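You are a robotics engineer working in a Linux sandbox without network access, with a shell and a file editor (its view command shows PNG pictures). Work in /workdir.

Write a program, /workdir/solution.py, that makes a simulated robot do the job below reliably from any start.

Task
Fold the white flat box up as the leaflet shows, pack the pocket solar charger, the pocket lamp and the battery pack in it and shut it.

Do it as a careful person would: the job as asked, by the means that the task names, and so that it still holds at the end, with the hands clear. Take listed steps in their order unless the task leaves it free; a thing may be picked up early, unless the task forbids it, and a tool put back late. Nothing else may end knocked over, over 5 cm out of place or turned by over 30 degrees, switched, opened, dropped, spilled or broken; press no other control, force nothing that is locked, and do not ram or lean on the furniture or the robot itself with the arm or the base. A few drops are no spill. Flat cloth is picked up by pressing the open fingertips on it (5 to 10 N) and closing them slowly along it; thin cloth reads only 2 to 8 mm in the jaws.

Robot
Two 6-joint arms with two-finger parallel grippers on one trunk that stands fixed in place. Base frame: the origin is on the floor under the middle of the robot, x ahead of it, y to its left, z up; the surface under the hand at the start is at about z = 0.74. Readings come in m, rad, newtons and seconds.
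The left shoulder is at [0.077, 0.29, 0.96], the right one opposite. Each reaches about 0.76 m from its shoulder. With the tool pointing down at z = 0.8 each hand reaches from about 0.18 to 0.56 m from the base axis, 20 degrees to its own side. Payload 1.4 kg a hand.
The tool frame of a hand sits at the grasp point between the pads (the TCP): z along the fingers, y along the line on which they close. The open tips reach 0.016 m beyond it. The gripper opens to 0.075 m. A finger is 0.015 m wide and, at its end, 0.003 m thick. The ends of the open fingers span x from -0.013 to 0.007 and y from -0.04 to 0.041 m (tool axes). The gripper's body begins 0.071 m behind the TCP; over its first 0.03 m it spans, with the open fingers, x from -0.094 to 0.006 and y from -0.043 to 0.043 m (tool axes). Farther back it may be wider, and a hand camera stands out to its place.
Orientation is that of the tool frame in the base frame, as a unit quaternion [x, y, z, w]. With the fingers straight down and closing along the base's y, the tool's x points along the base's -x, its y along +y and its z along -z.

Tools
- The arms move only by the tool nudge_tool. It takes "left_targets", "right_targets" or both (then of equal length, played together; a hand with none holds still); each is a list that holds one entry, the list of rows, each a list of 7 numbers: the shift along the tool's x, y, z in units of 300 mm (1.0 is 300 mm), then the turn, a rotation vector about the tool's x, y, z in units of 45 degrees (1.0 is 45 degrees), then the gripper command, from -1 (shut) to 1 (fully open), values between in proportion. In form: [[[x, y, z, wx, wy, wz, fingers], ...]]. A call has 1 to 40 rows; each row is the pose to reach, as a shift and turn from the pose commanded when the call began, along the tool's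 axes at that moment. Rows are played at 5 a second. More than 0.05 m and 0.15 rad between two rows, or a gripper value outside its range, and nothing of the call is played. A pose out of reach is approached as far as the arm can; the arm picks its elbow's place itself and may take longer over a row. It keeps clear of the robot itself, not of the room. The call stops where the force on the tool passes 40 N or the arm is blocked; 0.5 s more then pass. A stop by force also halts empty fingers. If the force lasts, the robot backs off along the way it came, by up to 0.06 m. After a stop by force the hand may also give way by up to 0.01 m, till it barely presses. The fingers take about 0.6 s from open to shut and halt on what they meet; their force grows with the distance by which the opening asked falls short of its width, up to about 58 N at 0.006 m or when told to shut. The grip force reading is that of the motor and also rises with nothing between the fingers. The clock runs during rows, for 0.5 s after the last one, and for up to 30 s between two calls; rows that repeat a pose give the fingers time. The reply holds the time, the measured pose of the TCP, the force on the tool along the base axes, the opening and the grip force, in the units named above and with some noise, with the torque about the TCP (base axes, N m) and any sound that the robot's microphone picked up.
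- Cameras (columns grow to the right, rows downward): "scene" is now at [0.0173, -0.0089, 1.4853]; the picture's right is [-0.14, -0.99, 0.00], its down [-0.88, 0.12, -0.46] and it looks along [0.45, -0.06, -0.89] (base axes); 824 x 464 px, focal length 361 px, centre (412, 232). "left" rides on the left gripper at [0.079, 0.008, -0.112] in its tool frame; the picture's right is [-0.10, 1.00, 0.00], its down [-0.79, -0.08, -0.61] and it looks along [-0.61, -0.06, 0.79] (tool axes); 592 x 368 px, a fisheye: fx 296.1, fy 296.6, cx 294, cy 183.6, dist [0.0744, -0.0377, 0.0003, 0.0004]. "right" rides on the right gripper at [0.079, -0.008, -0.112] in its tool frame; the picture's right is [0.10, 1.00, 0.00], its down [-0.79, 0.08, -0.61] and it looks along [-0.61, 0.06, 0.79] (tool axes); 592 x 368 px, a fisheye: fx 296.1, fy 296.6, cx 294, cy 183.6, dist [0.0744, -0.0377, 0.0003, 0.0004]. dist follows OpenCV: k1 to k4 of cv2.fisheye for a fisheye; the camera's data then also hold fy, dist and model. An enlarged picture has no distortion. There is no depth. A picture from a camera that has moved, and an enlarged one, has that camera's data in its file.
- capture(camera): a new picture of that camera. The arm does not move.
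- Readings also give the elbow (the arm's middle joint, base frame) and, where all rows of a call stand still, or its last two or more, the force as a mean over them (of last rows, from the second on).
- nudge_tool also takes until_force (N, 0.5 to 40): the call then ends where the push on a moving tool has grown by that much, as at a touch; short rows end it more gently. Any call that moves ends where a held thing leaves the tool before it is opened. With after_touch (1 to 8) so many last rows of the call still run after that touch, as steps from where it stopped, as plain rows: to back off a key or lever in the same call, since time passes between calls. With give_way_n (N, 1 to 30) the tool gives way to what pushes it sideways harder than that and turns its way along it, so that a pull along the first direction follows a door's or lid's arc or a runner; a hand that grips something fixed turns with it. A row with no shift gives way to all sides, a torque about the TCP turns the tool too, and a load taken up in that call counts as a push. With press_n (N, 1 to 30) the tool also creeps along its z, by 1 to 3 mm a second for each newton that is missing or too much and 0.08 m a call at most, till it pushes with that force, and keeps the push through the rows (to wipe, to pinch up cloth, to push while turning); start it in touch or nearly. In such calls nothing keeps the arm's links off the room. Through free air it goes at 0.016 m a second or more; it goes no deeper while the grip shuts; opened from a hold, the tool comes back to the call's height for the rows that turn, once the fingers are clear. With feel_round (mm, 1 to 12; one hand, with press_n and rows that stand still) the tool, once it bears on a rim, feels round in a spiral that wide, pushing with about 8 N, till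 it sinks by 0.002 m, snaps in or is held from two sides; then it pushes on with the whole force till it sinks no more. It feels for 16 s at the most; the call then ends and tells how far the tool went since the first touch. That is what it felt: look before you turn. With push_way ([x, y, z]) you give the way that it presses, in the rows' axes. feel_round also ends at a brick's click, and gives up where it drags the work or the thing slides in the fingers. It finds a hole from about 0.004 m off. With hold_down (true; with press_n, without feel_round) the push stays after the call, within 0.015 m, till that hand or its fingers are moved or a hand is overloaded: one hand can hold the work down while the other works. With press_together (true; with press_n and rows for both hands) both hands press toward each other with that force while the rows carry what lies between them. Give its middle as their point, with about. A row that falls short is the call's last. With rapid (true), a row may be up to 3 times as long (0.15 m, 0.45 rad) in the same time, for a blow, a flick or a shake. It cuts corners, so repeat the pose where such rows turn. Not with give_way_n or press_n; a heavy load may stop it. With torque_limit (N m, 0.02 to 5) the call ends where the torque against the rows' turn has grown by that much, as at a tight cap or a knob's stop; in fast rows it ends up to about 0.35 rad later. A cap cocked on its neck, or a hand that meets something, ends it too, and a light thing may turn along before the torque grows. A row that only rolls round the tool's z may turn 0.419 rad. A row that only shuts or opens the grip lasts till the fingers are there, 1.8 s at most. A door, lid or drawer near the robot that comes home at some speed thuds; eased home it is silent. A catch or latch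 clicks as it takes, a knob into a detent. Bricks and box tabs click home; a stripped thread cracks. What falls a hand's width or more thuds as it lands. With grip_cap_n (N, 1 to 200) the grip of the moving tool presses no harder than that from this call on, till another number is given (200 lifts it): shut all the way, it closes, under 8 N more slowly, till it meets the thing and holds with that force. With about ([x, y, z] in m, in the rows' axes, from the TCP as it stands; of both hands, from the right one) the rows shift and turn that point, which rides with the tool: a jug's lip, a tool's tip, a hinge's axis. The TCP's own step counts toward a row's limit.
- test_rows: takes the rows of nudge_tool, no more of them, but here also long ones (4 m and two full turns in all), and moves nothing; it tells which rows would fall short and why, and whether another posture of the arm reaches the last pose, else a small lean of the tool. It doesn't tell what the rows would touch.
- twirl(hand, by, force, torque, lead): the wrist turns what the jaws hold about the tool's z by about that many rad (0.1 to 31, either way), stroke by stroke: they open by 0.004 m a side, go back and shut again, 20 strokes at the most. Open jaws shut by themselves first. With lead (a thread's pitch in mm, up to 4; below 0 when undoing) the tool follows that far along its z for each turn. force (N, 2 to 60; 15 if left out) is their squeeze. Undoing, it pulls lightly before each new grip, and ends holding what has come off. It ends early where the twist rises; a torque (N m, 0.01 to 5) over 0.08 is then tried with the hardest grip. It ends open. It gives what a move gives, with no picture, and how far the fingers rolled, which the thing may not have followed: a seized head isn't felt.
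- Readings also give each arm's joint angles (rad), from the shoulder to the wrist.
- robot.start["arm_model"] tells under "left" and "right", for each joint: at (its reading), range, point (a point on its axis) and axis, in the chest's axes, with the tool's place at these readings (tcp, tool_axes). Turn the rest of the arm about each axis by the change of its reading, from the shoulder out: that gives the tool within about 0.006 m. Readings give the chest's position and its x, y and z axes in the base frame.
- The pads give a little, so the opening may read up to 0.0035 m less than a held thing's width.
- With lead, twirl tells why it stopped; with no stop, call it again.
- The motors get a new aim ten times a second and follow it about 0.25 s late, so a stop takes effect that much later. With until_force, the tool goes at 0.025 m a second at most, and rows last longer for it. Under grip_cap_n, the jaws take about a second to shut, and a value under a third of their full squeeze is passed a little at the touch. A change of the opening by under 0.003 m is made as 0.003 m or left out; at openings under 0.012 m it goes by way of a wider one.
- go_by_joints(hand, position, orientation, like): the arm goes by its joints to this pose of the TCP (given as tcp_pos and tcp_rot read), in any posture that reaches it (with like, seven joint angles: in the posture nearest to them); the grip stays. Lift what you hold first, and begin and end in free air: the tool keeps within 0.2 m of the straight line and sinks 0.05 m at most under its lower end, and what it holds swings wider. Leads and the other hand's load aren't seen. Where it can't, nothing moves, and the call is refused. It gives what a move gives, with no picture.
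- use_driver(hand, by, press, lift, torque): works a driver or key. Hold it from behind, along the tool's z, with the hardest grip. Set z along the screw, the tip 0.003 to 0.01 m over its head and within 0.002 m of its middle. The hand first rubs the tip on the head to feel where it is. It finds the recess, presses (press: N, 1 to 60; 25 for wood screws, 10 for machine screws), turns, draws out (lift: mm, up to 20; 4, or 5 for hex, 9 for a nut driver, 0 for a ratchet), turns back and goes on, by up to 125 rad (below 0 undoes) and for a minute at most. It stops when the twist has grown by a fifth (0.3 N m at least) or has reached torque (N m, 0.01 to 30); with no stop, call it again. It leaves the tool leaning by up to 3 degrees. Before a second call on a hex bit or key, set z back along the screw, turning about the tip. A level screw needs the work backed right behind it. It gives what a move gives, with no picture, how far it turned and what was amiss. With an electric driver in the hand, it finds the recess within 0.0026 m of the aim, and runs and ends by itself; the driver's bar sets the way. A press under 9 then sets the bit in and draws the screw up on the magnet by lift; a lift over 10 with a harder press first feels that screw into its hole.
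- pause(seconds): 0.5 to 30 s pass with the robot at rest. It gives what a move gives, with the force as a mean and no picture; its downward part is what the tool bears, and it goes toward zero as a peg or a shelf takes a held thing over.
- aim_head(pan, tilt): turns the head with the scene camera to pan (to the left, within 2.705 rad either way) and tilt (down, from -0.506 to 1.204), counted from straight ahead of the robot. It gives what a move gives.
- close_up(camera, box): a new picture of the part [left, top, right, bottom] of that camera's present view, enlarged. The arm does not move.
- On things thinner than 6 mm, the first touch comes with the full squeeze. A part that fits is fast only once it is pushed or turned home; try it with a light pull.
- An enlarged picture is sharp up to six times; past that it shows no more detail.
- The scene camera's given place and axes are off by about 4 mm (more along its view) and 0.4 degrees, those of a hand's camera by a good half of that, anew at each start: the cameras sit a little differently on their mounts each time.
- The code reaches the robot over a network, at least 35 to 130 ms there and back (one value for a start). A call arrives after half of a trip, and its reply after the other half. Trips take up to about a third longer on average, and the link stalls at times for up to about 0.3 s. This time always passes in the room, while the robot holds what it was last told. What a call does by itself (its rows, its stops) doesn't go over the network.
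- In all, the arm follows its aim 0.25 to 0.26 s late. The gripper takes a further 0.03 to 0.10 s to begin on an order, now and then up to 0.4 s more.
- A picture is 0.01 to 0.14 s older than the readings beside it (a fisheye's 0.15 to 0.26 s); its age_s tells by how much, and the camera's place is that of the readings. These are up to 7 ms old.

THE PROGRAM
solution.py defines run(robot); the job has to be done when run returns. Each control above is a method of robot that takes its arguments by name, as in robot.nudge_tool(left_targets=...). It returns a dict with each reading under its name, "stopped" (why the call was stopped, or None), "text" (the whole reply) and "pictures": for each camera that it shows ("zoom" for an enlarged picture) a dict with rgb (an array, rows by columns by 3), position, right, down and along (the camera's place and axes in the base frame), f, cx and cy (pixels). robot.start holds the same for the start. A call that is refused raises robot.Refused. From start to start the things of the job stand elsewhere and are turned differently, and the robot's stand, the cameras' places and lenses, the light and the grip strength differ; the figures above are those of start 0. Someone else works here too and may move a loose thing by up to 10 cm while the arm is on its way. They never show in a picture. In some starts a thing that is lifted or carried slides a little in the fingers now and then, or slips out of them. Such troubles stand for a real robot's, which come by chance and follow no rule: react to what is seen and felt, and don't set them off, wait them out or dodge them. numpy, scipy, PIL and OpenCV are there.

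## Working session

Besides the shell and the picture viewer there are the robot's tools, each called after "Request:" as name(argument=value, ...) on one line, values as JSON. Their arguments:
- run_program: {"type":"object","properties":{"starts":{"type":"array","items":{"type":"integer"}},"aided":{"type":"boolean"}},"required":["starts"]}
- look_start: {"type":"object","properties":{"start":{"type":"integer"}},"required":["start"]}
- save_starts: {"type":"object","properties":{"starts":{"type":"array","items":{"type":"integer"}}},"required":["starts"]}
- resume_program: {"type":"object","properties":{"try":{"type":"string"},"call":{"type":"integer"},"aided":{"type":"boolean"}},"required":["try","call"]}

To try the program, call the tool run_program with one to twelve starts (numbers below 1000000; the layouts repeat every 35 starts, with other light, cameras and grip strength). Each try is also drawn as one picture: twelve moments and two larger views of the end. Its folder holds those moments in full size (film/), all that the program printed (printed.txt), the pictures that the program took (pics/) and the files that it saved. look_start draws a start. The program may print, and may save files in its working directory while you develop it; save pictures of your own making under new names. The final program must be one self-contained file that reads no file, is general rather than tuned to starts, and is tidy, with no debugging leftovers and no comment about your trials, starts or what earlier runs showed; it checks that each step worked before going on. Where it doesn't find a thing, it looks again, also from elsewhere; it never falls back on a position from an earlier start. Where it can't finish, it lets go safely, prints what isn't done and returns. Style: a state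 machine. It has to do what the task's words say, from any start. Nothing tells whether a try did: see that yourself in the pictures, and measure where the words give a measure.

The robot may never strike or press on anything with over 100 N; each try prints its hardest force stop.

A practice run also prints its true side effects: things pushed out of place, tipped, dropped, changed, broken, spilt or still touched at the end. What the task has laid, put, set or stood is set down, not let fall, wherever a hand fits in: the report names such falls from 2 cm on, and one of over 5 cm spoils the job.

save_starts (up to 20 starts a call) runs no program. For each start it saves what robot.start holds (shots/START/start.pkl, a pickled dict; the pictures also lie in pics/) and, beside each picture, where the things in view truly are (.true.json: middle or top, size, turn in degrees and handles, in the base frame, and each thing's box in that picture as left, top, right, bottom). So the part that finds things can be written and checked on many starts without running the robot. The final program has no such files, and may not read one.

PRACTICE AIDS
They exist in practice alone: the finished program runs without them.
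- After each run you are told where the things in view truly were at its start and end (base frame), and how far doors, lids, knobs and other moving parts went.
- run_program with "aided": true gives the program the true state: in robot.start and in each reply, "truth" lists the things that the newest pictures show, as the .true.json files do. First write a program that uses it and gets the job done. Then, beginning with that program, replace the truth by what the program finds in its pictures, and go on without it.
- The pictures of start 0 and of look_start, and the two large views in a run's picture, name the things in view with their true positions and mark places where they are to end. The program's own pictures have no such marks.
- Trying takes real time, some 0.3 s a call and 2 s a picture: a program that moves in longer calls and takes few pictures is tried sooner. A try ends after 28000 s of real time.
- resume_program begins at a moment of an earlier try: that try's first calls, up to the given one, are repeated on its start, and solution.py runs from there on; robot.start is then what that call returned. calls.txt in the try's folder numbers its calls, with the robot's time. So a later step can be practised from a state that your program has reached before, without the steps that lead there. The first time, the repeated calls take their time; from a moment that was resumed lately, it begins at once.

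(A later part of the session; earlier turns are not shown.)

Request:
run_program(starts=[212,215,216,217,218,219,220,221], aided=true)

```text
start 212: the program ran to its end; ended at 985 s after 474 calls; force stops 0; side effects: none; picture: runs/180_start212/film.png
truly, at the start (base frame, m): white flat box middle [0.416, -0.119, 0.741], turned -20.0 degrees; pocket solar charger middle [0.282, 0.091, 0.748], turned 91.0 degrees; white flat box inside top [0.416, -0.117, 0.743], turned -20.0 degrees; pocket lamp middle [0.451, 0.193, 0.749], turned 73.0 degrees; battery pack middle [0.582, 0.136, 0.749], turned 128.0 degrees; white flat box left side middle [0.303, -0.078, 0.741], turned to 0.0 degrees (shut 90.0, open 0.0); white flat box left front ear middle [0.276, -0.155, 0.741], turned to -0.0 degrees (shut 90.0, open 0.0); white flat box left back ear middle [0.33, -0.005, 0.741], turned to 0.0 degrees (shut 90.0, open 0.0); white flat box front wall middle [0.389, -0.193, 0.741], turned to -0.0 degrees (shut 90.0, open 0.0); white flat box wall top middle [0.38, -0.218, 0.741], turned to -0.0 degrees (shut 90.0, open 0.0); white flat box back wall middle [0.442, -0.044, 0.741], turned to -0.0 degrees (shut 90.0, open 0.0); white flat box inner wall middle [0.371, -0.242, 0.741], turned to -0.0 degrees (shut 90.0, open 0.0); white flat box left lid wing middle [0.367, 0.064, 0.741], turned to 0.0 degrees (shut 90.0, open 0.0); white flat box lid middle [0.468, 0.025, 0.741], turned to -0.0 degrees (shut 90.0, open 0.0); white flat box right side middle [0.528, -0.159, 0.741], turned to 0.0 degrees (shut 90.0, open 0.0); white flat box lid flap middle [0.491, 0.091, 0.741], turned to 0.0 degrees (shut 90.0, open 0.0)
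truly, at the end (base frame, m): white flat box middle [0.36, -0.066, 0.741], turned -15.0 degrees; white flat box inside top [0.361, -0.064, 0.743], turned -15.0 degrees; battery pack middle [0.309, -0.046, 0.752], turned -15.0 degrees; red plug middle [0.277, -0.732, 0.746], turned 0.0 degrees; box leaflet middle [0.597, -0.485, 0.873], turned -91.0 degrees; white flat box wall top middle [0.347, -0.118, 0.787], turned to 82.2 degrees (shut 90.0, open 0.0); green plug middle [0.307, -0.797, 0.746], turned 0.0 degrees; white flat box front wall middle [0.346, -0.121, 0.764], turned to 89.4 degrees (shut 90.0, open 0.0); white flat box inner wall middle [0.348, -0.114, 0.765], turned to 96.8 degrees (shut 90.0, open 0.0); white flat box lid flap middle [0.349, -0.11, 0.767], turned to 86.5 degrees (shut 90.0, open 0.0)
truly, parts that move: white flat box left side turns from 90 (shut) to 0 (open) degrees: 0 at the start, -2 to 147 on the way, 89.2 at the end; white flat box left front ear turns from 90 (shut) to 0 (open) degrees: -0 at the start, -28.7 to 151.2 on the way, 89.6 at the end; white flat box left back ear turns from 90 (shut) to 0 (open) degrees: 0 at the start, -28.7 to 151.8 on the way, 89.8 at the end; white flat box front wall turns from 90 (shut) to 0 (open) degrees: -0 at the start, -0 to 90.6 on the way, 89.4 at the end; white flat box wall top turns from 90 (shut) to 0 (open) degrees: -0 at the start, -0 to 97.9 on the way, 82.2 at the end; white flat box back wall turns from 90 (shut) to 0 (open) degrees: -0 at the start, -2.8 to 90.6 on the way, 87.4 at the end; white flat box inner wall turns from 90 (shut) to 0 (open) degrees: -0 at the start, -0 to 108.8 on the way, 96.8 at the end; white flat box left lid wing turns from 90 (shut) to 0 (open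) degrees: 0 at the start, 0 to 106.1 on the way, 87.5 at the end
Hr(357,-98,11) rs/r5 [rs84 rfe-9 rbe-9] Hr(479,-42,-27) Sl42:b(620,200) ls/l5 [ls85 lfe-11 lbe-12] Hl(434,-83,31) le/l12 [lfe86 lbe91] Hl(474,-29,-39) re/r7 [rfe87 rbe90] Hr(416,-112,62) li/r8 [fw86 wt96/84 iw93] lw/l15 [lw55] f/l19 [fl80] Hr(402,-161,121) rw/l17 [rw55] sc/r20 l/l11 bp/l12 Hr(368,-60,74) l/l6 [bw84 lid58 fl75] l/l6 [bw90 lid92 fl88] The box is folded, packed and shut.
t985

start 215: the program ran to its end; ended at 1052 s after 498 calls; force stops 0; side effects: none; picture: runs/180_start215/film.png
truly, at the start (base frame, m): white flat box middle [0.46, -0.094, 0.741], turned -86.0 degrees; pocket solar charger middle [0.33, 0.19, 0.748], turned 44.0 degrees; white flat box inside top [0.461, -0.093, 0.743], turned -86.0 degrees; pocket lamp middle [0.472, 0.13, 0.749], turned -44.0 degrees; battery pack middle [0.594, 0.134, 0.749], turned 31.0 degrees; white flat box inner wall middle [0.33, -0.104, 0.741], turned to -0.0 degrees (shut 90.0, open 0.0); white flat box wall top middle [0.355, -0.102, 0.741], turned to -0.0 degrees (shut 90.0, open 0.0); white flat box front wall middle [0.381, -0.1, 0.741], turned to -0.0 degrees (shut 90.0, open 0.0); white flat box left front ear middle [0.369, 0.019, 0.741], turned to -0.0 degrees (shut 90.0, open 0.0); white flat box right front ear middle [0.388, -0.219, 0.741], turned to 0.0 degrees (shut 90.0, open 0.0); white flat box left side middle [0.45, 0.025, 0.741], turned to 0.0 degrees (shut 90.0, open 0.0); white flat box right side middle [0.469, -0.212, 0.741], turned to -0.0 degrees (shut 90.0, open 0.0); white flat box back wall middle [0.539, -0.087, 0.741], turned to 0.0 degrees (shut 90.0, open 0.0); white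 flat box left back ear middle [0.529, 0.031, 0.741], turned to 0.0 degrees (shut 90.0, open 0.0); white flat box right back ear middle [0.547, -0.206, 0.741], turned to 0.0 degrees (shut 90.0, open 0.0); white flat box lid middle [0.613, -0.082, 0.741], turned to -0.0 degrees (shut 90.0, open 0.0)
truly, at the end (base frame, m): white flat box middle [0.413, -0.003, 0.741], turned -34.0 degrees; white flat box inside top [0.414, -0.001, 0.743], turned -34.0 degrees; battery pack middle [0.371, 0.032, 0.752], turned -33.0 degrees; box leaflet middle [0.62, -0.436, 0.873], turned -84.0 degrees; white plug middle [0.447, -0.747, 0.746], turned 0.0 degrees
truly, parts that move: white flat box inner wall turns from 90 (shut) to 0 (open) degrees: -0 at the start, -0 to 109.8 on the way, 97.1 at the end; white flat box wall top turns from 90 (shut) to 0 (open) degrees: -0 at the start, -0 to 97.8 on the way, 81.9 at the end; white flat box front wall turns from 90 (shut) to 0 (open) degrees: -0 at the start, -0 to 90.6 on the way, 89.4 at the end; white flat box left front ear turns from 90 (shut) to 0 (open) degrees: -0 at the start, -19.3 to 151.3 on the way, 89.6 at the end; white flat box right front ear turns from 90 (shut) to 0 (open) degrees: 0 at the start, -27.9 to 152.6 on the way, 89.6 at the end; white flat box left side turns from 90 (shut) to 0 (open) degrees: 0 at the start, -1.5 to 143.1 on the way, 89.7 at the end; white flat box right side turns from 90 (shut) to 0 (open) degrees: -0 at the start, -0.2 to 146.7 on the way, 89.7 at the end; white flat box back wall turns from 90 (shut) to 0 (open) degrees: 0 at the start, -4.3 to 90.6 on the way, 89.2 at the end
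Sr42:l(440,-440) Hl(396,-52,-5) rs/r9 [rs85 rfe-12 rbe-11] ls/l8 [ls82 lfe-6 lbe-6] Hr(395,-115,25) le/l11 [lfe87 lbe89] Sr46:s(320,-440) #192 While in 'shift': the solar charger seems to have been moved.
Sr15:s(300,-420) Hl(436,31,-55) re/r18 [rfe88 rbe89] li/l8 [fw89 wt93/85 iw91] rw/r18 [rw55] Sl30:b(620,200) Sl42:b(300,-280) Hl(417,2,57) lw/l20 [lw55] f/l5 [fl78] sc/r20 l/r20 bp/r20 l/l6 [bw84 lid58 fl75] l/l6 [bw90 lid92 fl88] The box is folded, packed and shut.
t1052

start 216: the program ran to its end; ended at 1110 s after 531 calls; force stops 1, the hardest at 40 N; side effects: none; picture: runs/180_start216/film.png
truly, at the start (base frame, m): white flat box middle [0.385, -0.059, 0.741], turned 170.0 degrees; pocket solar charger middle [0.288, 0.149, 0.748], turned -147.0 degrees; white flat box inside top [0.384, -0.061, 0.743], turned 170.0 degrees; pocket lamp middle [0.398, 0.201, 0.749], turned 79.0 degrees; battery pack middle [0.577, 0.139, 0.749], turned -142.0 degrees; white flat box right back ear middle [0.254, -0.116, 0.741], turned to 0.0 degrees (shut 90.0, open 0.0); white flat box back wall middle [0.371, -0.137, 0.741], turned to -0.0 degrees (shut 90.0, open 0.0); white flat box right side middle [0.267, -0.039, 0.741], turned to 0.0 degrees (shut 90.0, open 0.0); white flat box right lid wing middle [0.251, -0.194, 0.741], turned to 0.0 degrees (shut 90.0, open 0.0); white flat box lid middle [0.358, -0.21, 0.741], turned to -0.0 degrees (shut 90.0, open 0.0); white flat box right front ear middle [0.281, 0.042, 0.741], turned to -0.0 degrees (shut 90.0, open 0.0); white flat box front wall middle [0.398, 0.019, 0.741], turned to -0.0 degrees (shut 90.0, open 0.0); white flat box inner wall middle [0.407, 0.069, 0.741], turned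 to -0.0 degrees (shut 90.0, open 0.0); white flat box lid flap middle [0.346, -0.279, 0.741], turned to 0.0 degrees (shut 90.0, open 0.0); white flat box wall top middle [0.403, 0.044, 0.741], turned to -0.0 degrees (shut 90.0, open 0.0); white flat box left back ear middle [0.488, -0.157, 0.741], turned to 0.0 degrees (shut 90.0, open 0.0)
truly, at the end (base frame, m): white flat box middle [0.362, 0.041, 0.741], turned -170.0 degrees; white flat box inside top [0.362, 0.039, 0.743], turned -170.0 degrees; battery pack middle [0.413, 0.041, 0.752], turned -170.0 degrees; red plug middle [0.277, -0.732, 0.746], turned 0.0 degrees; green plug middle [0.307, -0.797, 0.746], turned 0.0 degrees; box leaflet middle [0.631, -0.386, 0.873], turned -85.0 degrees; white flat box wall top middle [0.352, 0.094, 0.787], turned to 80.6 degrees (shut 90.0, open 0.0); white flat box front wall middle [0.352, 0.097, 0.764], turned to 89.4 degrees (shut 90.0, open 0.0); white flat box inner wall middle [0.353, 0.09, 0.766], turned to 98.4 degrees (shut 90.0, open 0.0); white flat box lid flap middle [0.354, 0.086, 0.767], turned to 86.9 degrees (shut 90.0, open 0.0)
truly, parts that move: white flat box right back ear turns from 90 (shut) to 0 (open) degrees: 0 at the start, -27.9 to 151.6 on the way, 90.1 at the end; white flat box back wall turns from 90 (shut) to 0 (open) degrees: -0 at the start, -5.4 to 90.6 on the way, 87.6 at the end; white flat box right side turns from 90 (shut) to 0 (open) degrees: 0 at the start, -0.3 to 146.3 on the way, 89.2 at the end; white flat box right lid wing turns from 90 (shut) to 0 (open) degrees: 0 at the start, 0 to 103.7 on the way, 87.5 at the end; white flat box lid turns from 90 (shut) to 0 (open) degrees: -0 at the start, -1.5 to 92.8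 on the way, 92.8 at the end; white flat box right front ear turns from 90 (shut) to 0 (open) degrees: -0 at the start, -27.9 to 151.2 on the way, 89.6 at the end; white flat box front wall turns from 90 (shut) to 0 (open) degrees: -0 at the start, -0 to 91 on the way, 89.4 at the end; white flat box inner wall turns from 90 (shut) to 0 (open) degrees: -0 at the start, -0 to 110.7 on the way, 98.4 at the end
Sr15:s(280,-420) Hr(436,-19,-150) #101 While in 'haul': the right jaws read 35.4 mm.
Sl30:b(620,200) Hr(444,-20,-179) rs/l11 [rs84 rfe-11 rbe-12] ls/r4 [ls83 lfe-6 lbe-7] Hr(428,-44,-147) re/l11 [rfe88 rbe87] Sl0:l(500,200) Hl(428,14,143) le/r10 [lfe89 lbe87] Hr(410,-110,74) li/r7 [fw89 wt100/86 iw91] lw/l8 [lw54] Sl0:l(300,200) f/l20 [fl77] Hl(335,32,-16) rw/r10 [rw55] sc/r20 l/l20 bp/l16 Hr(360,34,-75) l/r6 [bw84 lid58/52 fl75] l/r6 [bw90 lid92 fl88] The box is folded, packed and shut.
t1110

start 217: the program ran to its end; ended at 1033 s after 480 calls; force stops 0; side effects: none; picture: runs/180_start217/film.png
truly, at the start (base frame, m): white flat box middle [0.478, -0.049, 0.741], turned -173.0 degrees; pocket solar charger middle [0.361, 0.15, 0.748], turned -160.0 degrees; white flat box inside top [0.478, -0.051, 0.743], turned -173.0 degrees; pocket lamp middle [0.463, 0.147, 0.749], turned -131.0 degrees; battery pack middle [0.576, 0.119, 0.749], turned 7.0 degrees; white flat box right back ear middle [0.37, -0.142, 0.741], turned to 0.0 degrees (shut 90.0, open 0.0); white flat box right side middle [0.36, -0.064, 0.741], turned to 0.0 degrees (shut 90.0, open 0.0); white flat box right lid wing middle [0.39, -0.217, 0.741], turned to 0.0 degrees (shut 90.0, open 0.0); white flat box right front ear middle [0.35, 0.017, 0.741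], turned to -0.0 degrees (shut 90.0, open 0.0); white flat box inner wall middle [0.462, 0.08, 0.741], turned to -0.0 degrees (shut 90.0, open 0.0); white flat box back wall middle [0.488, -0.128, 0.741], turned to -0.0 degrees (shut 90.0, open 0.0); white flat box wall top middle [0.465, 0.055, 0.741], turned to -0.0 degrees (shut 90.0, open 0.0); white flat box lid middle [0.497, -0.201, 0.741], turned to -0.0 degrees (shut 90.0, open 0.0); white flat box front wall middle [0.468, 0.029, 0.741], turned to -0.0 degrees (shut 90.0, open 0.0); white flat box lid flap middle [0.506, -0.27, 0.741], turned to 0.0 degrees (shut 90.0, open 0.0); white flat box left front ear middle [0.586, 0.047, 0.741], turned to -0.0 degrees (shut 90.0, open 0.0)
truly, at the end (base frame, m): white flat box middle [0.38, -0.072, 0.741], turned -155.0 degrees; white flat box inside top [0.381, -0.074, 0.743], turned -155.0 degrees; pocket lamp middle [0.387, -0.072, 0.752], turned -154.0 degrees; battery pack middle [0.435, -0.051, 0.752], turned -154.0 degrees; white flat box right back ear middle [0.338, -0.151, 0.764], turned to 89.9 degrees (shut 90.0, open 0.0); red plug middle [0.327, -0.782, 0.746], turned 0.0 degrees; white flat box right lid wing middle [0.298, -0.115, 0.769], turned to 87.5 degrees (shut 90.0, open 0.0); white flat box right side middle [0.293, -0.114, 0.764], turned to 89.3 degrees (shut 90.0, open 0.0); white flat box back wall middle [0.404, -0.124, 0.764], turned to 88.8 degrees (shut 90.0, open 0.0); box leaflet middle [0.683, -0.508, 0.873], turned -88.0 degrees; white flat box lid middle [0.382, -0.077, 0.785], turned to 92.4 degrees (shut 90.0, open 0.0)
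truly, parts that move: white flat box right back ear turns from 90 (shut) to 0 (open) degrees: 0 at the start, -21.6 to 151.6 on the way, 89.9 at the end; white flat box right side turns from 90 (shut) to 0 (open) degrees: 0 at the start, -1.1 to 143.9 on the way, 89.3 at the end; white flat box right lid wing turns from 90 (shut) to 0 (open) degrees: 0 at the start, 0 to 101.1 on the way, 87.5 at the end; white flat box right front ear turns from 90 (shut) to 0 (open) degrees: -0 at the start, -21.7 to 151.7 on the way, 89.6 at the end; white flat box inner wall turns from 90 (shut) to 0 (open) degrees: -0 at the start, -0 to 103.5 on the way, 96 at the end; white flat box back wall turns from 90 (shut) to 0 (open) degrees: -0 at the start, -4.6 to 90.6 on the way, 88.8 at the end; white flat box wall top turns from 90 (shut) to 0 (open) degrees: -0 at the start, -0 to 98.4 on the way, 83.1 at the end; white flat box lid turns from 90 (shut) to 0 (open) degrees: -0 at the start, -1.8 to 92.4 on the way, 92.4 at the end
Sl42:b(300,-280) Hr(477,-65,177) #96 While in 'haul': the right jaws read 35.5 mm.
Hr(479,-65,177) rs/l10 [rs84 rfe-8 rbe-8] ls/r20 [ls84 lfe-8 lbe-8] Hr(496,-48,-140) re/l12 [rfe89 rbe87] Hr(416,-146,129) le/r13 [lfe89 lbe87] Sr0:b(300,-420) Hr(417,-162,70) li/r8 [fw89 wt100/86 iw91] lw/l18 [lw54] f/l19 [fl78] Hr(382,-70,-60) rw/r11 [rw56] sc/r20 l/l20 bp/r20 l/r6 [bw90 lid69 fl73] l/r6 [bw90 lid92 fl88] The box is folded, packed and shut.
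t1032

start 218: the program ran to its end; ended at 845 s after 387 calls; force stops 2, the hardest at 40 N; side effects: none; picture: runs/180_start218/film.png
truly, at the start (base frame, m): white flat box middle [0.376, -0.032, 0.741], turned -157.0 degrees; pocket solar charger middle [0.495, 0.146, 0.748], turned 69.0 degrees; white flat box inside top [0.376, -0.033, 0.743], turned -157.0 degrees; pocket lamp middle [0.345, 0.189, 0.749], turned 14.0 degrees; battery pack middle [0.622, 0.161, 0.749], turned -71.0 degrees; white flat box right back ear middle [0.298, -0.151, 0.741], turned to 0.0 degrees (shut 90.0, open 0.0); white flat box right side middle [0.266, -0.079, 0.741], turned to 0.0 degrees (shut 90.0, open 0.0); white flat box back wall middle [0.407, -0.105, 0.741], turned to -0.0 degrees (shut 90.0, open 0.0); white flat box right lid wing middle [0.338, -0.218, 0.741], turned to 0.0 degrees (shut 90.0, open 0.0); white flat box lid middle [0.437, -0.173, 0.741], turned to -0.0 degrees (shut 90.0, open 0.0); white flat box right front ear middle [0.234, -0.004, 0.741], turned to -0.0 degrees (shut 90.0, open 0.0); white flat box front wall middle [0.344, 0.041, 0.741], turned to -0.0 degrees (shut 90.0, open 0.0); white flat box wall top middle [0.334, 0.065, 0.741], turned to -0.0 degrees (shut 90.0, open 0.0); white flat box inner wall middle [0.324, 0.088, 0.741], turned to -0.0 degrees (shut 90.0, open 0.0); white flat box lid flap middle [0.464, -0.237, 0.741], turned to 0.0 degrees (shut 90.0, open 0.0); white flat box left back ear middle [0.516, -0.057, 0.741], turned to 0.0 degrees (shut 90.0, open 0.0)
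truly, at the end (base frame, m): white flat box middle [0.397, -0.119, 0.741], turned -25.0 degrees; pocket solar charger middle [0.44, 0.197, 0.748], turned 90.0 degrees; white flat box inside top [0.398, -0.117, 0.743], turned -25.0 degrees; pocket lamp middle [0.345, 0.189, 0.749], turned 14.0 degrees; battery pack middle [0.615, 0.196, 0.749], turned -91.0 degrees; red plug middle [0.277, -0.732, 0.746], turned 0.0 degrees; white flat box wall top middle [0.375, -0.167, 0.787], turned to 86.4 degrees (shut 90.0, open 0.0); white flat box front wall middle [0.373, -0.17, 0.764], turned to 89.3 degrees (shut 90.0, open 0.0); white flat box inner wall middle [0.376, -0.164, 0.765], turned to 92.7 degrees (shut 90.0, open 0.0); white flat box right front ear middle [0.437, -0.196, 0.764], turned to 89.6 degrees (shut 90.0, open 0.0); white flat box left front ear middle [0.313, -0.138, 0.764], turned to 89.6 degrees (shut 90.0, open 0.0); green plug middle [0.307, -0.797, 0.746], turned 0.0 degrees; box leaflet middle [0.642, -0.437, 0.873], turned -90.0 degrees; white flat box right side middle [0.485, -0.16, 0.764], turned to 89.2 degrees (shut 90.0, open 0.0); white flat box left side middle [0.31, -0.078, 0.764], turned to 89.2 degrees (shut 90.0, open 0.0)
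truly, parts that move: white flat box right back ear turns from 90 (shut) to 0 (open) degrees: 0 at the start, -18.9 to 151.9 on the way, 87.3 at the end; white flat box right side turns from 90 (shut) to 0 (open) degrees: 0 at the start, -0.4 to 143 on the way, 89.2 at the end; white flat box back wall turns from 90 (shut) to 0 (open) degrees: -0 at the start, -3.3 to 1.1 on the way, 0.1 at the end; white flat box right lid wing turns from 90 (shut) to 0 (open) degrees: 0 at the start, 0 to 0.3 on the way, 0.3 at the end; white flat box lid turns from 90 (shut) to 0 (open) degrees: -0 at the start, -0.1 to 2.2 on the way, -0 at the end; white flat box right front ear turns from 90 (shut) to 0 (open) degrees: -0 at the start, -19 to 150.5 on the way, 89.6 at the end; white flat box front wall turns from 90 (shut) to 0 (open) degrees: -0 at the start, -0 to 91.3 on the way, 89.3 at the end; white flat box wall top turns from 90 (shut) to 0 (open) degrees: -0 at the start, -0 to 98.5 on the way, 86.4 at the end
Sl42:b(620,200) Hr(456,-70,173) rs/l14 [rs83 rfe-6 rbe-6] ls/r17 [ls84 lfe-8 lbe-8] Hr(430,-77,-144) re/l15 [rfe88 rbe87] Hr(432,-99,135) le/r11 [lfe89 lbe87] Sl15:s(440,200) Hr(395,-122,66) li/r8 [fw90 wt100/87 iw13/92] li/r8 [fw90 wt100/87 iw13/92] li/r8 [fw90 wt102/87 iw12/92] li/r8 [fw90 wt103/86 iw9/93] LOOP
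Not done: roll the front wall over and lock it; bend up the right wing; bend up the left wing; bend up the flap; pack the solar charger; pack the lamp; pack the battery pack; shut the lid.
t845

start 219: the program ran to its end; ended at 275 s after 169 calls; force stops 0; side effects: pk charger was dropped, not set down; pocket solar charger was let fall 6 cm into its place; picture: runs/180_start219/film.png
truly, at the start (base frame, m): white flat box middle [0.536, -0.249, 0.741], turned 138.0 degrees; pocket solar charger middle [0.377, -0.073, 0.748], turned 75.0 degrees; white flat box inside top [0.535, -0.25, 0.743], turned 138.0 degrees; pocket lamp middle [0.569, 0.028, 0.749], turned 121.0 degrees; battery pack middle [0.676, 0.02, 0.749], turned 105.0 degrees; white flat box right back ear middle [0.395, -0.227, 0.741], turned to 0.0 degrees (shut 90.0, open 0.0); white flat box right lid wing middle [0.351, -0.292, 0.741], turned to 0.0 degrees (shut 90.0, open 0.0); white flat box right side middle [0.448, -0.169, 0.741], turned to 0.0 degrees (shut 90.0, open 0.0); white flat box lid middle [0.433, -0.362, 0.741], turned to -0.0 degrees (shut 90.0, open 0.0); white flat box back wall middle [0.483, -0.308, 0.741], turned to -0.0 degrees (shut 90.0, open 0.0); white flat box lid flap middle [0.386, -0.414, 0.741], turned to 0.0 degrees (shut 90.0, open 0.0); white flat box right front ear middle [0.503, -0.108, 0.741], turned to -0.0 degrees (shut 90.0, open 0.0); white flat box front wall middle [0.589, -0.19, 0.741], turned to -0.0 degrees (shut 90.0, open 0.0); white flat box left lid wing middle [0.511, -0.437, 0.741], turned to 0.0 degrees (shut 90.0, open 0.0); white flat box wall top middle [0.607, -0.171, 0.741], turned to -0.0 degrees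 (shut 90.0, open 0.0); white flat box left back ear middle [0.571, -0.387, 0.741], turned to 0.0 degrees (shut 90.0, open 0.0)
truly, at the end (base frame, m): white flat box middle [0.536, -0.249, 0.741], turned 138.0 degrees; pocket solar charger middle [0.443, -0.214, 0.751], turned 78.0 degrees; white flat box inside top [0.535, -0.25, 0.743], turned 138.0 degrees; pocket lamp middle [0.355, -0.518, 0.749], turned 60.0 degrees; battery pack middle [0.562, 0.018, 0.749], turned 32.0 degrees; white flat box lid flap middle [0.386, -0.414, 0.742], turned to -0.0 degrees (shut 90.0, open 0.0); white flat box right lid wing middle [0.351, -0.292, 0.742], turned to 0.0 degrees (shut 90.0, open 0.0); white flat box lid middle [0.433, -0.362, 0.742], turned to -0.0 degrees (shut 90.0, open 0.0); white flat box left lid wing middle [0.511, -0.437, 0.742], turned to -0.0 degrees (shut 90.0, open 0.0); white flat box right back ear middle [0.395, -0.227, 0.742], turned to 0.0 degrees (shut 90.0, open 0.0); white flat box back wall middle [0.483, -0.308, 0.742], turned to 0.0 degrees (shut 90.0, open 0.0); white flat box left back ear middle [0.571, -0.387, 0.742], turned to 0.2 degrees (shut 90.0, open 0.0); white flat box right side middle [0.448, -0.169, 0.741], turned to -0.0 degrees (shut 90.0, open 0.0); white flat box left side middle [0.624, -0.329, 0.742], turned to 0.0 degrees (shut 90.0, open 0.0)
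truly, parts that move: white flat box right back ear turns from 90 (shut) to 0 (open) degrees: 0 at the start, 0 to 0 on the way, 0 at the end; white flat box right lid wing turns from 90 (shut) to 0 (open) degrees: 0 at the start, 0 to 0 on the way, 0 at the end; white flat box right side turns from 90 (shut) to 0 (open) degrees: 0 at the start, 0 to 0 on the way, -0 at the end; white flat box lid turns from 90 (shut) to 0 (open) degrees: -0 at the start, -0 to -0 on the way, -0 at the end; white flat box back wall turns from 90 (shut) to 0 (open) degrees: -0 at the start, -0 to -0 on the way, 0 at the end; white flat box lid flap turns from 90 (shut) to 0 (open) degrees: 0 at the start, 0 to 0 on the way, -0 at the end; white flat box right front ear turns from 90 (shut) to 0 (open) degrees: -0 at the start, -0 to -0 on the way, 0 at the end; white flat box front wall turns from 90 (shut) to 0 (open) degrees: -0 at the start, -0 to -0 on the way, 0 at the end
Sr42:l(360,-520) Sl53:b(560,40) #94 While in 'shift': the battery pack seems to have been moved.
Sl53:b(560,40) Sr15:s(460,-560) #127 While in 'shift': the solar charger has slipped from the fingers.
Sr15:s(460,-560) #137 While in 'shift': the solar charger seems to have been moved.
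Sr15:s(460,-560) #154 While in 'shift': the solar charger has slipped from the fingers.
Sr30:s(460,-560) #164 While in 'shift': the solar charger seems to have been moved.
LOOP
Not done: fold up the right side; fold up the left side; turn in the right ears; turn in the left ears; roll the front wall over and lock it; bend up the right wing; bend up the left wing; bend up the flap; pack the solar charger; pack the lamp; pack the battery pack; shut the lid.
t275

start 220: the program ran to its end; ended at 774 s after 388 calls; force stops 1, the hardest at 40 N; side effects: none; picture: runs/180_start220/film.png
truly, at the start (base frame, m): white flat box middle [0.401, -0.139, 0.741], turned 122.0 degrees; pocket solar charger middle [0.273, 0.037, 0.748], turned -132.0 degrees; white flat box inside top [0.4, -0.14, 0.743], turned 122.0 degrees; pocket lamp middle [0.422, 0.102, 0.749], turned 75.0 degrees; battery pack middle [0.606, 0.047, 0.749], turned -133.0 degrees; white flat box back wall middle [0.334, -0.181, 0.741], turned to -0.0 degrees (shut 90.0, open 0.0); white flat box lid middle [0.271, -0.219, 0.741], turned to -0.0 degrees (shut 90.0, open 0.0); white flat box left back ear middle [0.396, -0.282, 0.741], turned to 0.0 degrees (shut 90.0, open 0.0); white flat box left side middle [0.464, -0.241, 0.741], turned to 0.0 degrees (shut 90.0, open 0.0); white flat box right back ear middle [0.272, -0.079, 0.741], turned to 0.0 degrees (shut 90.0, open 0.0); white flat box left lid wing middle [0.325, -0.313, 0.741], turned to 0.0 degrees (shut 90.0, open 0.0); white flat box front wall middle [0.469, -0.098, 0.741], turned to -0.0 degrees (shut 90.0, open 0.0); white flat box right side middle [0.339, -0.038, 0.741], turned to 0.0 degrees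 (shut 90.0, open 0.0); white flat box right lid wing middle [0.212, -0.129, 0.741], turned to 0.0 degrees (shut 90.0, open 0.0); white flat box lid flap middle [0.211, -0.256, 0.741], turned to 0.0 degrees (shut 90.0, open 0.0); white flat box wall top middle [0.491, -0.084, 0.741], turned to -0.0 degrees (shut 90.0, open 0.0)
truly, at the end (base frame, m): white flat box middle [0.391, -0.043, 0.741], turned 45.0 degrees; pocket solar charger middle [0.283, -0.421, 0.748], turned -30.0 degrees; white flat box inside top [0.39, -0.042, 0.743], turned 45.0 degrees; pocket lamp middle [0.487, 0.111, 0.749], turned 76.0 degrees; battery pack middle [0.579, 0.094, 0.749], turned -90.0 degrees; white flat box right lid wing middle [0.357, 0.143, 0.742], turned to 0.7 degrees (shut 90.0, open 0.0); box leaflet middle [0.632, -0.535, 0.873], turned -85.0 degrees; white flat box left front ear middle [0.38, -0.131, 0.767], turned to 87.7 degrees (shut 90.0, open 0.0); white flat box left side middle [0.321, -0.113, 0.764], turned to 83.7 degrees (shut 90.0, open 0.0); white flat box lid flap middle [0.233, 0.114, 0.742], turned to 0.1 degrees (shut 90.0, open 0.0); red plug middle [0.277, -0.832, 0.746], turned 0.0 degrees; yellow plug middle [0.337, -0.827, 0.746], turned 0.0 degrees; white flat box wall top middle [0.45, -0.102, 0.78], turned to 48.2 degrees (shut 90.0, open 0.0); white flat box lid middle [0.282, 0.065, 0.742], turned to -0.1 degrees (shut 90.0, open 0.0); white flat box inner wall middle [0.435, -0.087, 0.79], turned to 63.7 degrees (shut 90.0, open 0.0); white flat box left back ear middle [0.3, -0.057, 0.767], turned to 87.0 degrees (shut 90.0, open 0.0)
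truly, parts that move: white flat box back wall turns from 90 (shut) to 0 (open) degrees: -0 at the start, -3.8 to 1.7 on the way, 0.1 at the end; white flat box lid turns from 90 (shut) to 0 (open) degrees: -0 at the start, -0.1 to 2.6 on the way, -0.1 at the end; white flat box left back ear turns from 90 (shut) to 0 (open) degrees: 0 at the start, -20.1 to 151.6 on the way, 87 at the end; white flat box left side turns from 90 (shut) to 0 (open) degrees: 0 at the start, -0.2 to 143.4 on the way, 83.7 at the end; white flat box right back ear turns from 90 (shut) to 0 (open) degrees: 0 at the start, -28.3 to 151.8 on the way, 87.1 at the end; white flat box left lid wing turns from 90 (shut) to 0 (open) degrees: 0 at the start, 0 to 0.3 on the way, 0.3 at the end; white flat box front wall turns from 90 (shut) to 0 (open) degrees: -0 at the start, -0 to 91.2 on the way, 51.3 at the end; white flat box right side turns from 90 (shut) to 0 (open) degrees: 0 at the start, -0.3 to 146.8 on the way, 85.6 at the end
Sl42:b(580,100) Hr(440,-157,-178) ls/r7 [ls84 lfe-6 lbe-6] Sr0:s(280,-420) Hr(430,-140,162) rs/l10 [rs83 rfe-13 rbe-12] Hr(436,-106,-146) re/l10 [rfe90 rbe87] Sr15:l(420,-440) #220 While in 'shift': the lamp seems to have been moved.
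Hr(397,-27,134) le/r9 [lfe88 lbe88] li/r4 #291 While in 'fold': stopped in row 21 (left hand): the arm was blocked; the commanded pose is now the measured one.
[fw54/80 wt54 iw61] li/r8 #317 While in 'fold': the right jaws read 42.8 mm.
[fw48 wt50/42 iw63] li/r8 #345 While in 'fold': the right jaws read 23.0 mm.
[fw52 wt51 iw63] li/r8 #372 While in 'fold': the right jaws read 23.0 mm.
[fw52 wt51 iw63] LOOP
Not done: roll the front wall over and lock it; bend up the right wing; bend up the left wing; bend up the flap; pack the solar charger; pack the lamp; pack the battery pack; shut the lid.
t774

start 221: the program ran to its end; ended at 1035 s after 485 calls; force stops 1, the hardest at 40 N; side effects: none; picture: runs/180_start221/film.png
truly, at the start (base frame, m): white flat box middle [0.45, -0.14, 0.741], turned -107.0 degrees; pocket solar charger middle [0.302, 0.071, 0.748], turned 0.0 degrees; white flat box inside top [0.451, -0.14, 0.743], turned -107.0 degrees; pocket lamp middle [0.407, 0.087, 0.749], turned -65.0 degrees; battery pack middle [0.617, 0.022, 0.749], turned -21.0 degrees; white flat box right front ear middle [0.337, -0.23, 0.741], turned to -0.0 degrees (shut 90.0, open 0.0); white flat box front wall middle [0.374, -0.117, 0.741], turned to -0.0 degrees (shut 90.0, open 0.0); white flat box wall top middle [0.349, -0.109, 0.741], turned to -0.0 degrees (shut 90.0, open 0.0); white flat box inner wall middle [0.325, -0.102, 0.741], turned to -0.0 degrees (shut 90.0, open 0.0); white flat box right side middle [0.415, -0.254, 0.741], turned to 0.0 degrees (shut 90.0, open 0.0); white flat box right back ear middle [0.49, -0.277, 0.741], turned to 0.0 degrees (shut 90.0, open 0.0); white flat box left front ear middle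 [0.406, -0.002, 0.741], turned to -0.0 degrees (shut 90.0, open 0.0); white flat box back wall middle [0.526, -0.163, 0.741], turned to -0.0 degrees (shut 90.0, open 0.0); white flat box left side middle [0.484, -0.026, 0.741], turned to 0.0 degrees (shut 90.0, open 0.0); white flat box right lid wing middle [0.567, -0.289, 0.741], turned to 0.0 degrees (shut 90.0, open 0.0); white flat box lid middle [0.596, -0.184, 0.741], turned to -0.0 degrees (shut 90.0, open 0.0)
truly, at the end (base frame, m): white flat box middle [0.447, -0.007, 0.741], turned -11.0 degrees; white flat box inside top [0.447, -0.005, 0.743], turned -11.0 degrees; battery pack middle [0.394, 0.007, 0.752], turned -10.0 degrees; box leaflet middle [0.573, -0.567, 0.873], turned -77.0 degrees; red plug middle [0.277, -0.832, 0.746], turned 0.0 degrees; yellow plug middle [0.337, -0.827, 0.746], turned 0.0 degrees
truly, parts that move: white flat box right front ear turns from 90 (shut) to 0 (open) degrees: -0 at the start, -20.8 to 151.6 on the way, 89.6 at the end; white flat box front wall turns from 90 (shut) to 0 (open) degrees: -0 at the start, -0 to 92 on the way, 89.4 at the end; white flat box wall top turns from 90 (shut) to 0 (open) degrees: -0 at the start, -0 to 97.7 on the way, 84.4 at the end; white flat box inner wall turns from 90 (shut) to 0 (open) degrees: -0 at the start, -0 to 102.5 on the way, 94.6 at the end; white flat box right side turns from 90 (shut) to 0 (open) degrees: 0 at the start, -0.2 to 143.6 on the way, 90.1 at the end; white flat box right back ear turns from 90 (shut) to 0 (open) degrees: 0 at the start, -20.8 to 151.7 on the way, 89.9 at the end; white flat box left front ear turns from 90 (shut) to 0 (open) degrees: -0 at the start, -7.6 to 151.7 on the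 way, 89.6 at the end; white flat box back wall turns from 90 (shut) to 0 (open) degrees: -0 at the start, -4.1 to 90.6 on the way, 87.6 at the end
Sr46:b(360,-440) #77 While in 'shift': the battery pack seems to have been moved.
Sl52:b(280,-340) rs/r9 [rs84 rfe-8 rbe-7] Hr(498,-83,-74) Sr15:l(300,-420) Hr(418,-63,-144) ls/r12 [ls80 lfe-1 lbe-1] re/l13 [rfe88 rbe89] Sr0:s(340,-480) Hr(418,14,125) le/r12 [lfe88 lbe88] li/r7 [fw88 wt113/90 iw90] rw/l13 [rw52/56] Hr(435,-4,76) lw/l11 [lw55] f/l20 [fl79] sc/r20 l/r20 bp/r12 l/l6 [bw90 lid75 fl66] l/l6 [bw90 lid92 fl88] The box is folded, packed and shut.
t1034
```

```bash
cd /workdir; awk '/== li/{n++} n>=1 && n<=2' runs/180_start218/trace.txt | sed -E 's/ w([0-9]+)\.[0-9]/ w\1/g' | cut -c1-150; echo ======; cat runs/180_start219/trace.txt | sed -E 's/ w([0-9]+)\.[0-9]/ w\1/g' | cut -c1-170
```

```text
== li/r8 #246 t510 [ 399.5 -120.5   65.5] 23
  agree #251 0.92
  0 #251 l(21 97 57) F(2 1 1) w36  
  1 #252 l(20 97 32) F(-0 1 -0) w2 ls 89 
  2 #256 l(19 96 67) F(-0 0 1) w2 r(-178 17 19) F(0 -0 0) w0 ls 81 box(2 -0 1|9)
  3 #257 l(21 97 66) F(-1 -1 1) w2 r(-142 10 4) F(1 0 1) w0  box(6 0 1|9)
  4 #258 l(21 98 32) F(-3 -1 -5) w2 r(-142 10 4) F(2 0 -0) w0 fw 7 wt 4 iw 3 ls 91 box(5 -1 1|1)
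  5 #259 l(22 94 92) F(0 2 1) w36 r(-142 10 4) F(1 -0 -1) w0 fw 2 ls 84 box(7 -0 1|2)
  6 #260 l(15 9 6) F(-0 -2 -0) w0 r(-142 10 4) F(0 -1 -1) w0  box(7 -0 1|2)
  7 #261 l(15 12 -2) F(-6 -3 -21) w0 r(-142 10 4) F(2 0 0) w0 fw 5 box(7 -0 1|0)
  8 #262 l(15 12 -2) F(-3 -1 -21) w0 r(-102 10 70) F(4 0 -1) w0 fw 48 wt 9 iw 8 box(8 -1 1|0)
  9 #263 l(15 12 -2) F(-4 -2 -21) w0 r(-108 4 63) F(1 -1 -0) w43 fw 60 wt 7 box(8 -1 1|0)
  10 #264 l(15 12 -2) F(-5 -2 -21) w0 r(-65 3 67) F(2 1 -0) w43 rfe 90 fw 90 iw 5 lfe 90 box(8 -1 1|0)
  11 #265 l(15 12 -2) F(-3 -2 -20) w0 r(-41 2 51) F(1 -1 -6) w46 rfe 100 wt 62 iw 14 lfe 100 box(8 -1 1|0)
  12 #266 l(15 12 -2) F(-3 -1 -20) w0 r(-42 1 32) F(0 1 -7) w46 rs 91 rfe 93 wt 98 lfe 93 ls 91 box(8 -1 1|0)
  13 #267 l(15 12 -2) F(-6 -1 -21) w0 r(-55 2 51) F(0 1 -2) w46 rs 87 rfe 88 fw 76 wt 86 iw 7 lfe 88 ls 87 box(8 -1 1|0)
  14 #268 l(15 12 -2) F(-4 -2 -21) w0 r(-34 -1 12) F(-1 -0 -4) w39 rs 90 fw 90 wt 98 iw 39 ls 90 box(8 -1 1|0)
  15 #269 l(15 12 -2) F(-5 -2 -22) w0 r(-44 -2 9) F(1 1 -4) w17 wt 79 iw 87 box(7 -0 1|0)
   STOP 270 stopped in row 6 (right hand): the held thing left the tool; the commanded pose is now the
   TEXT 271 heard: click, click
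  16 #271 l(15 11 -2) F(-2 1 -19) w0 r(-49 -4 -1) F(-1 1 -10) w10 wt 83 iw 97 box(7 -1 1|0)
  28 #272 l(15 11 -2) F(-3 -1 -19) w0 r(-53 0 80) F(1 -2 1) w24  box(7 -1 1|0)
  29 #274 r(-52 -0 80) F(-1 -0 -0) w24  box(7 -1 1|0)
  30 #275 r(-46 1 55) F(1 -0 0) w0  box(7 -1 1|0)
  31 #276 r(-46 1 47) F(1 -0 -0) w0 wt 87 iw 92 box(7 -1 1|0)
  32 #277 r(-44 -1 97) F(0 0 2) w0  box(7 -1 1|0)
  agree #279 0.94
  seen #280 [ 402.5 -115.5   65.5] fw90 wt100/87 iw13/92 
== li/r8 #280 t580 [ 402.5 -115.5   65.5] 23
  agree #285 0.94
  0 #285 r(-48 0 68) F(1 -0 0) w47  
  1 #289 l(12 12 13) F(-0 -2 -0) w0 r(-48 0 68) F(1 -0 -0) w47  
  2 #290 l(12 15 -1) F(-4 -2 -20) w0 r(-48 0 68) F(0 -0 0) w47  
  3 #291 l(12 15 -1) F(-4 -0 -19) w0 r(-57 -2 21) F(1 -0 -0) w47  
  4 #292 l(12 15 -1) F(-4 -1 -20) w0 r(-62 -5 50) F(-0 1 0) w47  
  5 #293 l(12 15 -1) F(-4 -1 -20) w0 r(-52 -2 2) F(0 0 -1) w39  
  6 #294 l(12 15 -1) F(-4 -0 -19) w0 r(-52 -5 1) F(-3 2 -0) w14  
   STOP 295 stopped in row 8 (right hand): the held thing left the tool; the commanded pose is now the
  7 #296 l(13 14 -1) F(-3 1 -22) w0 r(-54 -7 -1) F(-1 1 -12) w9  
   STOP 297 stopped in row 8 (right hand): the held thing left the tool; the commanded pose is now the
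  8 #298 l(12 12 -1) F(-2 0 -19) w0 r(-54 -4 16) F(1 -0 -21) w8  
  9 #299 l(12 12 -1) F(-3 -0 -19) w0 r(-55 -3 6) F(0 -1 -14) w9  
  10 #300 l(12 12 -1) F(-2 0 -20) w0 r(-56 -2 15) F(0 0 -21) w9  
   STOP 301 stopped in row 11 (right hand): the held thing left the tool; the commanded pose is now th
  11 #302 l(12 11 -2) F(-4 -2 -20) w0 r(-55 -5 -2) F(-0 1 -13) w9 wt 90 
  12 #303 l(12 10 -1) F(-2 1 -18) w0 r(-55 -5 17) F(1 0 -22) w9  
  13 #304 l(11 11 -1) F(-3 -1 -19) w0 r(-54 -5 14) F(1 1 -21) w8  
   STOP 305 stopped in row 11 (right hand): the force on the tool passed its limit at 40 N (the readin
  14 #306 l(12 10 -2) F(-2 0 -18) w0 r(-56 -6 -1) F(-2 -0 -12) w9  
   STOP 307 stopped in row 9 (right hand): the held thing left the tool; the commanded pose is now the
  15 #308 l(11 8 -2) F(-3 0 -18) w0 r(-56 -2 16) F(-0 0 -21) w8  
  16 #309 l(11 8 -2) F(-3 1 -20) w0 r(-56 -3 4) F(-0 -0 -13) w9  
  17 #310 l(11 8 -2) F(-1 2 -19) w0 r(-56 -3 16) F(1 -2 -19) w9  
  18 #311 l(11 8 -2) F(-1 1 -18) w0 r(-56 -4 15) F(1 -1 -21) w8  
  19 #312 l(11 8 -2) F(-2 1 -19) w0 r(-55 -1 77) F(-0 0 1) w23 wt 87 
  20 #314 r(-55 -1 77) F(0 -0 -0) w23  
  agree #316 0.94
  seen #317 [ 400.5 -116.    65.2] fw90 wt100/87 iw13/92 
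======
  agree #5 0.97
  agree #5 0.87
  agree #5 0.83
  agree #42 0.95
  seen #43 [ 538.5 -246.5 -132. ]  
cal [(9, array([-0. ,  0.8,  0. , -1.6,  0.4, -0.4]), array([-5.5,  2.8, -1.8]), '0.72')]
  agree #72 0.95
  seen #73 [ 538.5 -246.5 -132. ]  
cal [(9, array([-0. ,  0.8,  0. , -1.6,  0.4, -0.4]), array([-5.5,  2.8, -1.8]), '0.72'), (9, array([-0. ,  0.3, -0.1, -4.3, -0.8, -3.1]), array([-16.8,   2.5,   0.1]), '
== Sr42:l(360,-520) #73 t114 [ 538.5 -246.5 -132. ] 
  0 #77 r(-228 -160 46) F(-3 1 -1) w56  
  confirm lamp [ 5.   4.2 -0.5]
  0 #79 r(-234 -159 48) F(-2 1 0) w56  
  1 #80 r(-235 -159 9) F(0 1 -1) w33  
  0 #85 r(321 54 9) F(-1 -1 -0) w33  
  1 #86 r(321 55 85) F(0 -0 1) w41  
  agree #88 0.95
  seen #89 [ 538.5 -246.5 -132. ]  
== Sl53:b(560,40) #89 t143 [ 538.5 -246.5 -132. ] 
  0 #93 l(-284 -82 46) F(-1 3 -1) w71  
TROUBLE #94 the battery pack seems to have been moved
== recover #94
  agree #98 0.95
  seen #99 [ 538.5 -246.5 -132. ]  
== Sl53:b(560,40) #99 t160 [ 538.5 -246.5 -132. ] 
  0 #103 l(-282 -79 50) F(-0 -0 -1) w74  
  confirm battery pack [0. 0. 0.]
  0 #105 l(-282 -79 50) F(1 1 0) w74  
  1 #106 l(-283 -78 14) F(-1 1 -1) w37  
  0 #111 l(-222 -182 17) F(-0 -0 1) w37  
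  1 #112 l(-223 -178 98) F(-0 -1 1) w67  
  agree #114 0.95
  seen #115 [ 538.5 -246.5 -132. ]  
== Sr15:s(460,-560) #115 t187 [ 538.5 -246.5 -132. ] 
  0 #119 r(-21 -240 42) F(1 -0 1) w70  
  confirm solar charger [-0.2  1.5  1. ]
  0 #121 r(-21 -240 42) F(-1 0 -0) w70  
  1 #122 r(-24 -240 4) F(-1 -0 -1) w47  
   STOP 124 stopped in row 7 (right hand): the held thing left the tool; the commanded pose is now the
TROUBLE #127 the solar charger has slipped from the fingers
== recover #127
  agree #131 0.94
  seen #132 [ 538.5 -246.5 -132. ]  
== Sr15:s(460,-560) #132 t216 [ 538.5 -246.5 -132. ] 
  0 #136 r(37 -89 43) F(0 0 -0) w70  
TROUBLE #137 the solar charger seems to have been moved
== recover #137
  agree #141 0.95
  seen #142 [ 538.5 -246.5 -132. ]  
== Sr15:s(460,-560) #142 t232 [ 538.5 -246.5 -132. ] 
  0 #146 r(37 -90 43) F(0 -0 0) w70  
  confirm solar charger [0. 0. 0.]
  0 #148 r(37 -90 43) F(0 -0 1) w70  
  1 #149 r(35 -87 8) F(-0 -1 -2) w47  
   STOP 150 stopped in row 2 (right hand): the held thing left the tool; the commanded pose is now the
TROUBLE #154 the solar charger has slipped from the fingers
== recover #154
  agree #158 0.95
  seen #159 [ 538.5 -246.5 -132. ]  
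== Sr30:s(460,-560) #159 t259 [ 538.5 -246.5 -132. ] 
  0 #163 r(37 -92 44) F(-0 -0 -0) w70  
TROUBLE #164 the solar charger seems to have been moved
== recover #164
  agree #168 0.95
  seen #169 [ 538.5 -246.5 -132. ]  
```

```bash
cd /workdir; awk '/== li/{n++} n>=1 && n<=3' runs/180_start220/trace.txt | sed -E 's/ w([0-9]+)\.[0-9]/ w\1/g' | cut -c1-170
```

```text
== li/r4 #263 t530 [396.  -32.5 134.1] 31
  agree #268 0.97
  0 #268 l(20 97 57) F(-1 1 -0) w36  
  1 #269 l(18 98 29) F(1 1 -2) w2 ls 89 
  2 #273 l(20 97 68) F(-0 -0 0) w2 r(-178 15 19) F(-1 0 0) w0 ls 79 box(0 1 -1|10)
  3 #274 l(21 97 68) F(-1 0 -0) w2 r(-141 10 6) F(2 1 1) w0  box(2 2 -1|11)
  4 #275 l(20 97 30) F(-2 0 -3) w2 r(-142 9 5) F(1 0 1) w0 ls 91 fw 8 wt 4 iw 3 box(1 0 -1|1)
  5 #276 l(18 98 95) F(-1 1 0) w36 r(-142 9 5) F(1 -0 1) w0 ls 84 fw 2 wt 2 box(6 -0 -1|2)
  6 #277 l(16 13 9) F(-1 0 -1) w0 r(-142 9 5) F(1 1 1) w0  box(7 0 -1|1)
  7 #278 l(18 12 -2) F(-6 1 -21) w0 r(-142 9 5) F(1 -0 1) w0 fw 4 box(7 -0 -1|0)
  8 #279 l(18 11 -2) F(-6 0 -21) w0 r(-104 4 71) F(5 0 -1) w0 fw 46 wt 9 iw 8 box(7 -0 -1|0)
  9 #280 l(18 11 -2) F(-6 1 -20) w0 r(-109 3 64) F(1 -2 -0) w44 fw 57 box(7 -0 -1|0)
  10 #281 l(18 11 -2) F(-7 -0 -20) w0 r(-63 1 67) F(3 2 0) w44 fw 91 lfe 90 rfe 90 box(7 -0 -1|0)
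  11 #282 l(18 12 -2) F(-5 -0 -20) w0 r(-41 1 51) F(0 2 -6) w47 wt 67 lfe 101 rfe 100 iw 13 box(7 -0 -1|0)
  12 #283 l(18 11 -2) F(-5 1 -20) w0 r(-42 2 35) F(1 1 -8) w47 ls 91 rs 91 wt 99 lfe 94 rfe 94 box(7 0 -1|0)
  13 #284 l(18 11 -2) F(-6 1 -20) w0 r(-53 1 54) F(1 0 -2) w47 ls 87 fw 79 rs 87 wt 85 lfe 88 rfe 88 iw 6 box(7 0 -1|0)
  14 #285 l(17 12 -2) F(-5 0 -18) w0 r(-32 15 3) F(-1 2 -1) w40 ls 90 fw 87 rs 90 wt 87 iw 47 box(7 0 -1|0)
   STOP 286 stopped in row 8 (right hand): the held thing left the tool; the commanded pose is now the
  15 #287 l(18 10 -2) F(-3 1 -17) w0 r(-43 14 2) F(-1 -2 -5) w16 fw 89 wt 72 iw 101 box(7 0 -1|0)
  16 #288 l(17 10 -2) F(-2 0 -15) w0 r(-44 20 -0) F(0 1 -12) w10 iw 108 box(7 0 -1|0)
  17 #289 l(17 10 -2) F(-1 0 -15) w0 r(-46 10 12) F(-1 -2 -17) w10  box(7 0 -1|0)
   STOP 290 stopped in row 2 (right hand): the force on the tool passed its limit at 40 N (the reading
   STOP 291 stopped in row 21 (left hand): the arm was blocked; the commanded pose is now the measured
  18 #291 l(7 13 5) F(-1 1 1) w0 r(-48 14 4) F(-0 1 -0) w8  box(5 -0 -1|0)
TROUBLE #291 stopped in row 21 (left hand): the arm was blocked; the commanded pose is now the measured one
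== recover #291
  agree #297 0.96
  seen #298 [388.  -40.5 135.1] fw54/80 wt54 iw61 
== li/r8 #298 t609 [388.  -40.5 135.1] 33
  agree #303 0.95
  0 #303 r(-80 -0 63) F(-1 -1 0) w44 ls 85 fw 52 rs 86 wt 53 lfe 86 iw 63 
  1 #308 l(11 -12 13) F(1 0 -0) w0 r(-79 -0 63) F(1 0 0) w44  
  2 #309 l(17 -11 -2) F(-6 0 -20) w0 r(-79 -1 63) F(-0 -1 1) w44  
  3 #310 l(17 -12 -2) F(-4 -0 -19) w0 r(-70 8 43) F(1 -0 -9) w44 ls 90 fw 54 rs 90 wt 56 lfe 89 iw 66 
  4 #311 l(17 -12 -2) F(-5 -0 -20) w0 r(-70 8 44) F(1 -0 -6) w44  
  5 #312 l(17 -12 -2) F(-4 -1 -18) w0 r(-69 8 46) F(2 -2 -13) w44  
  6 #313 l(17 -12 -2) F(-5 -1 -20) w0 r(-70 8 46) F(1 -3 -10) w47 rfe 91 
  7 #314 l(17 -12 -2) F(-4 -0 -19) w0 r(-67 8 47) F(4 -2 -16) w47 wt 54 lfe 94 rfe 94 iw 69 
  8 #315 l(17 -12 -2) F(-5 -0 -21) w0 r(-60 8 51) F(2 -0 0) w47 ls 88 rs 88 rfe 91 iw 66 
  9 #316 l(17 -12 -2) F(-5 1 -20) w0 r(-59 10 33) F(2 -4 -16) w43 wt 42 lfe 87 rfe 86 iw 80 
  10 #317 l(17 -12 -2) F(-5 -1 -19) w0 r(-62 10 32) F(1 -6 -17) w42 fw 51 
TROUBLE #317 the right jaws read 42.8 mm
== recover #317
   TEXT 319 right hand out of reach, approached as far as the arm can: row 3 (row 3: the arm would meet the other arm; short by 0.015 m and 0.0 rad)
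  agree #325 0.97
  seen #326 [388.  -41.  135.3] fw48 wt50/42 iw63 
== li/r8 #326 t663 [388.  -41.  135.3] 33
  agree #331 0.96
  0 #331 r(-89 -0 60) F(-0 -0 -1) w44 ls 84 rs 86 iw 64 
  1 #336 l(11 -12 14) F(-0 1 -0) w0 r(-89 -0 60) F(-0 -0 0) w44  
  2 #337 l(17 -11 -2) F(-5 -1 -19) w0 r(-89 -0 60) F(-0 0 -1) w44  
  3 #338 l(17 -11 -2) F(-4 0 -19) w0 r(-77 6 44) F(3 1 -6) w43 ls 90 fw 54 rs 90 wt 56 lfe 90 rfe 89 iw 66 
  4 #339 l(17 -11 -2) F(-4 -0 -18) w0 r(-77 6 45) F(2 -1 -4) w43  
  5 #340 l(17 -11 -2) F(-4 -0 -19) w0 r(-77 6 46) F(3 -4 -12) w43  
  6 #341 l(17 -11 -2) F(-5 0 -19) w0 r(-79 6 46) F(2 -2 -11) w49  
  7 #342 l(17 -11 -2) F(-5 1 -18) w0 r(-76 6 47) F(4 -2 -16) w49 lfe 94 rfe 92 
  8 #343 l(17 -11 -2) F(-6 -0 -21) w0 r(-65 8 51) F(1 -1 -1) w49 ls 88 fw 56 rs 88 
  9 #344 l(16 -12 -2) F(-5 0 -20) w0 r(-51 8 41) F(1 -4 -23) w40 ls 92 fw 67 rs 92 wt 44 lfe 101 rfe 99 iw 79 
  10 #345 l(16 -12 -2) F(-3 1 -19) w0 r(-58 8 42) F(1 -8 -26) w23 fw 72 wt 20 rfe 97 iw 102 
TROUBLE #345 the right jaws read 23.0 mm
== recover #345
  agree #352 0.97
  seen #353 [388.5 -41.5 135.1] fw52 wt51 iw63 
```

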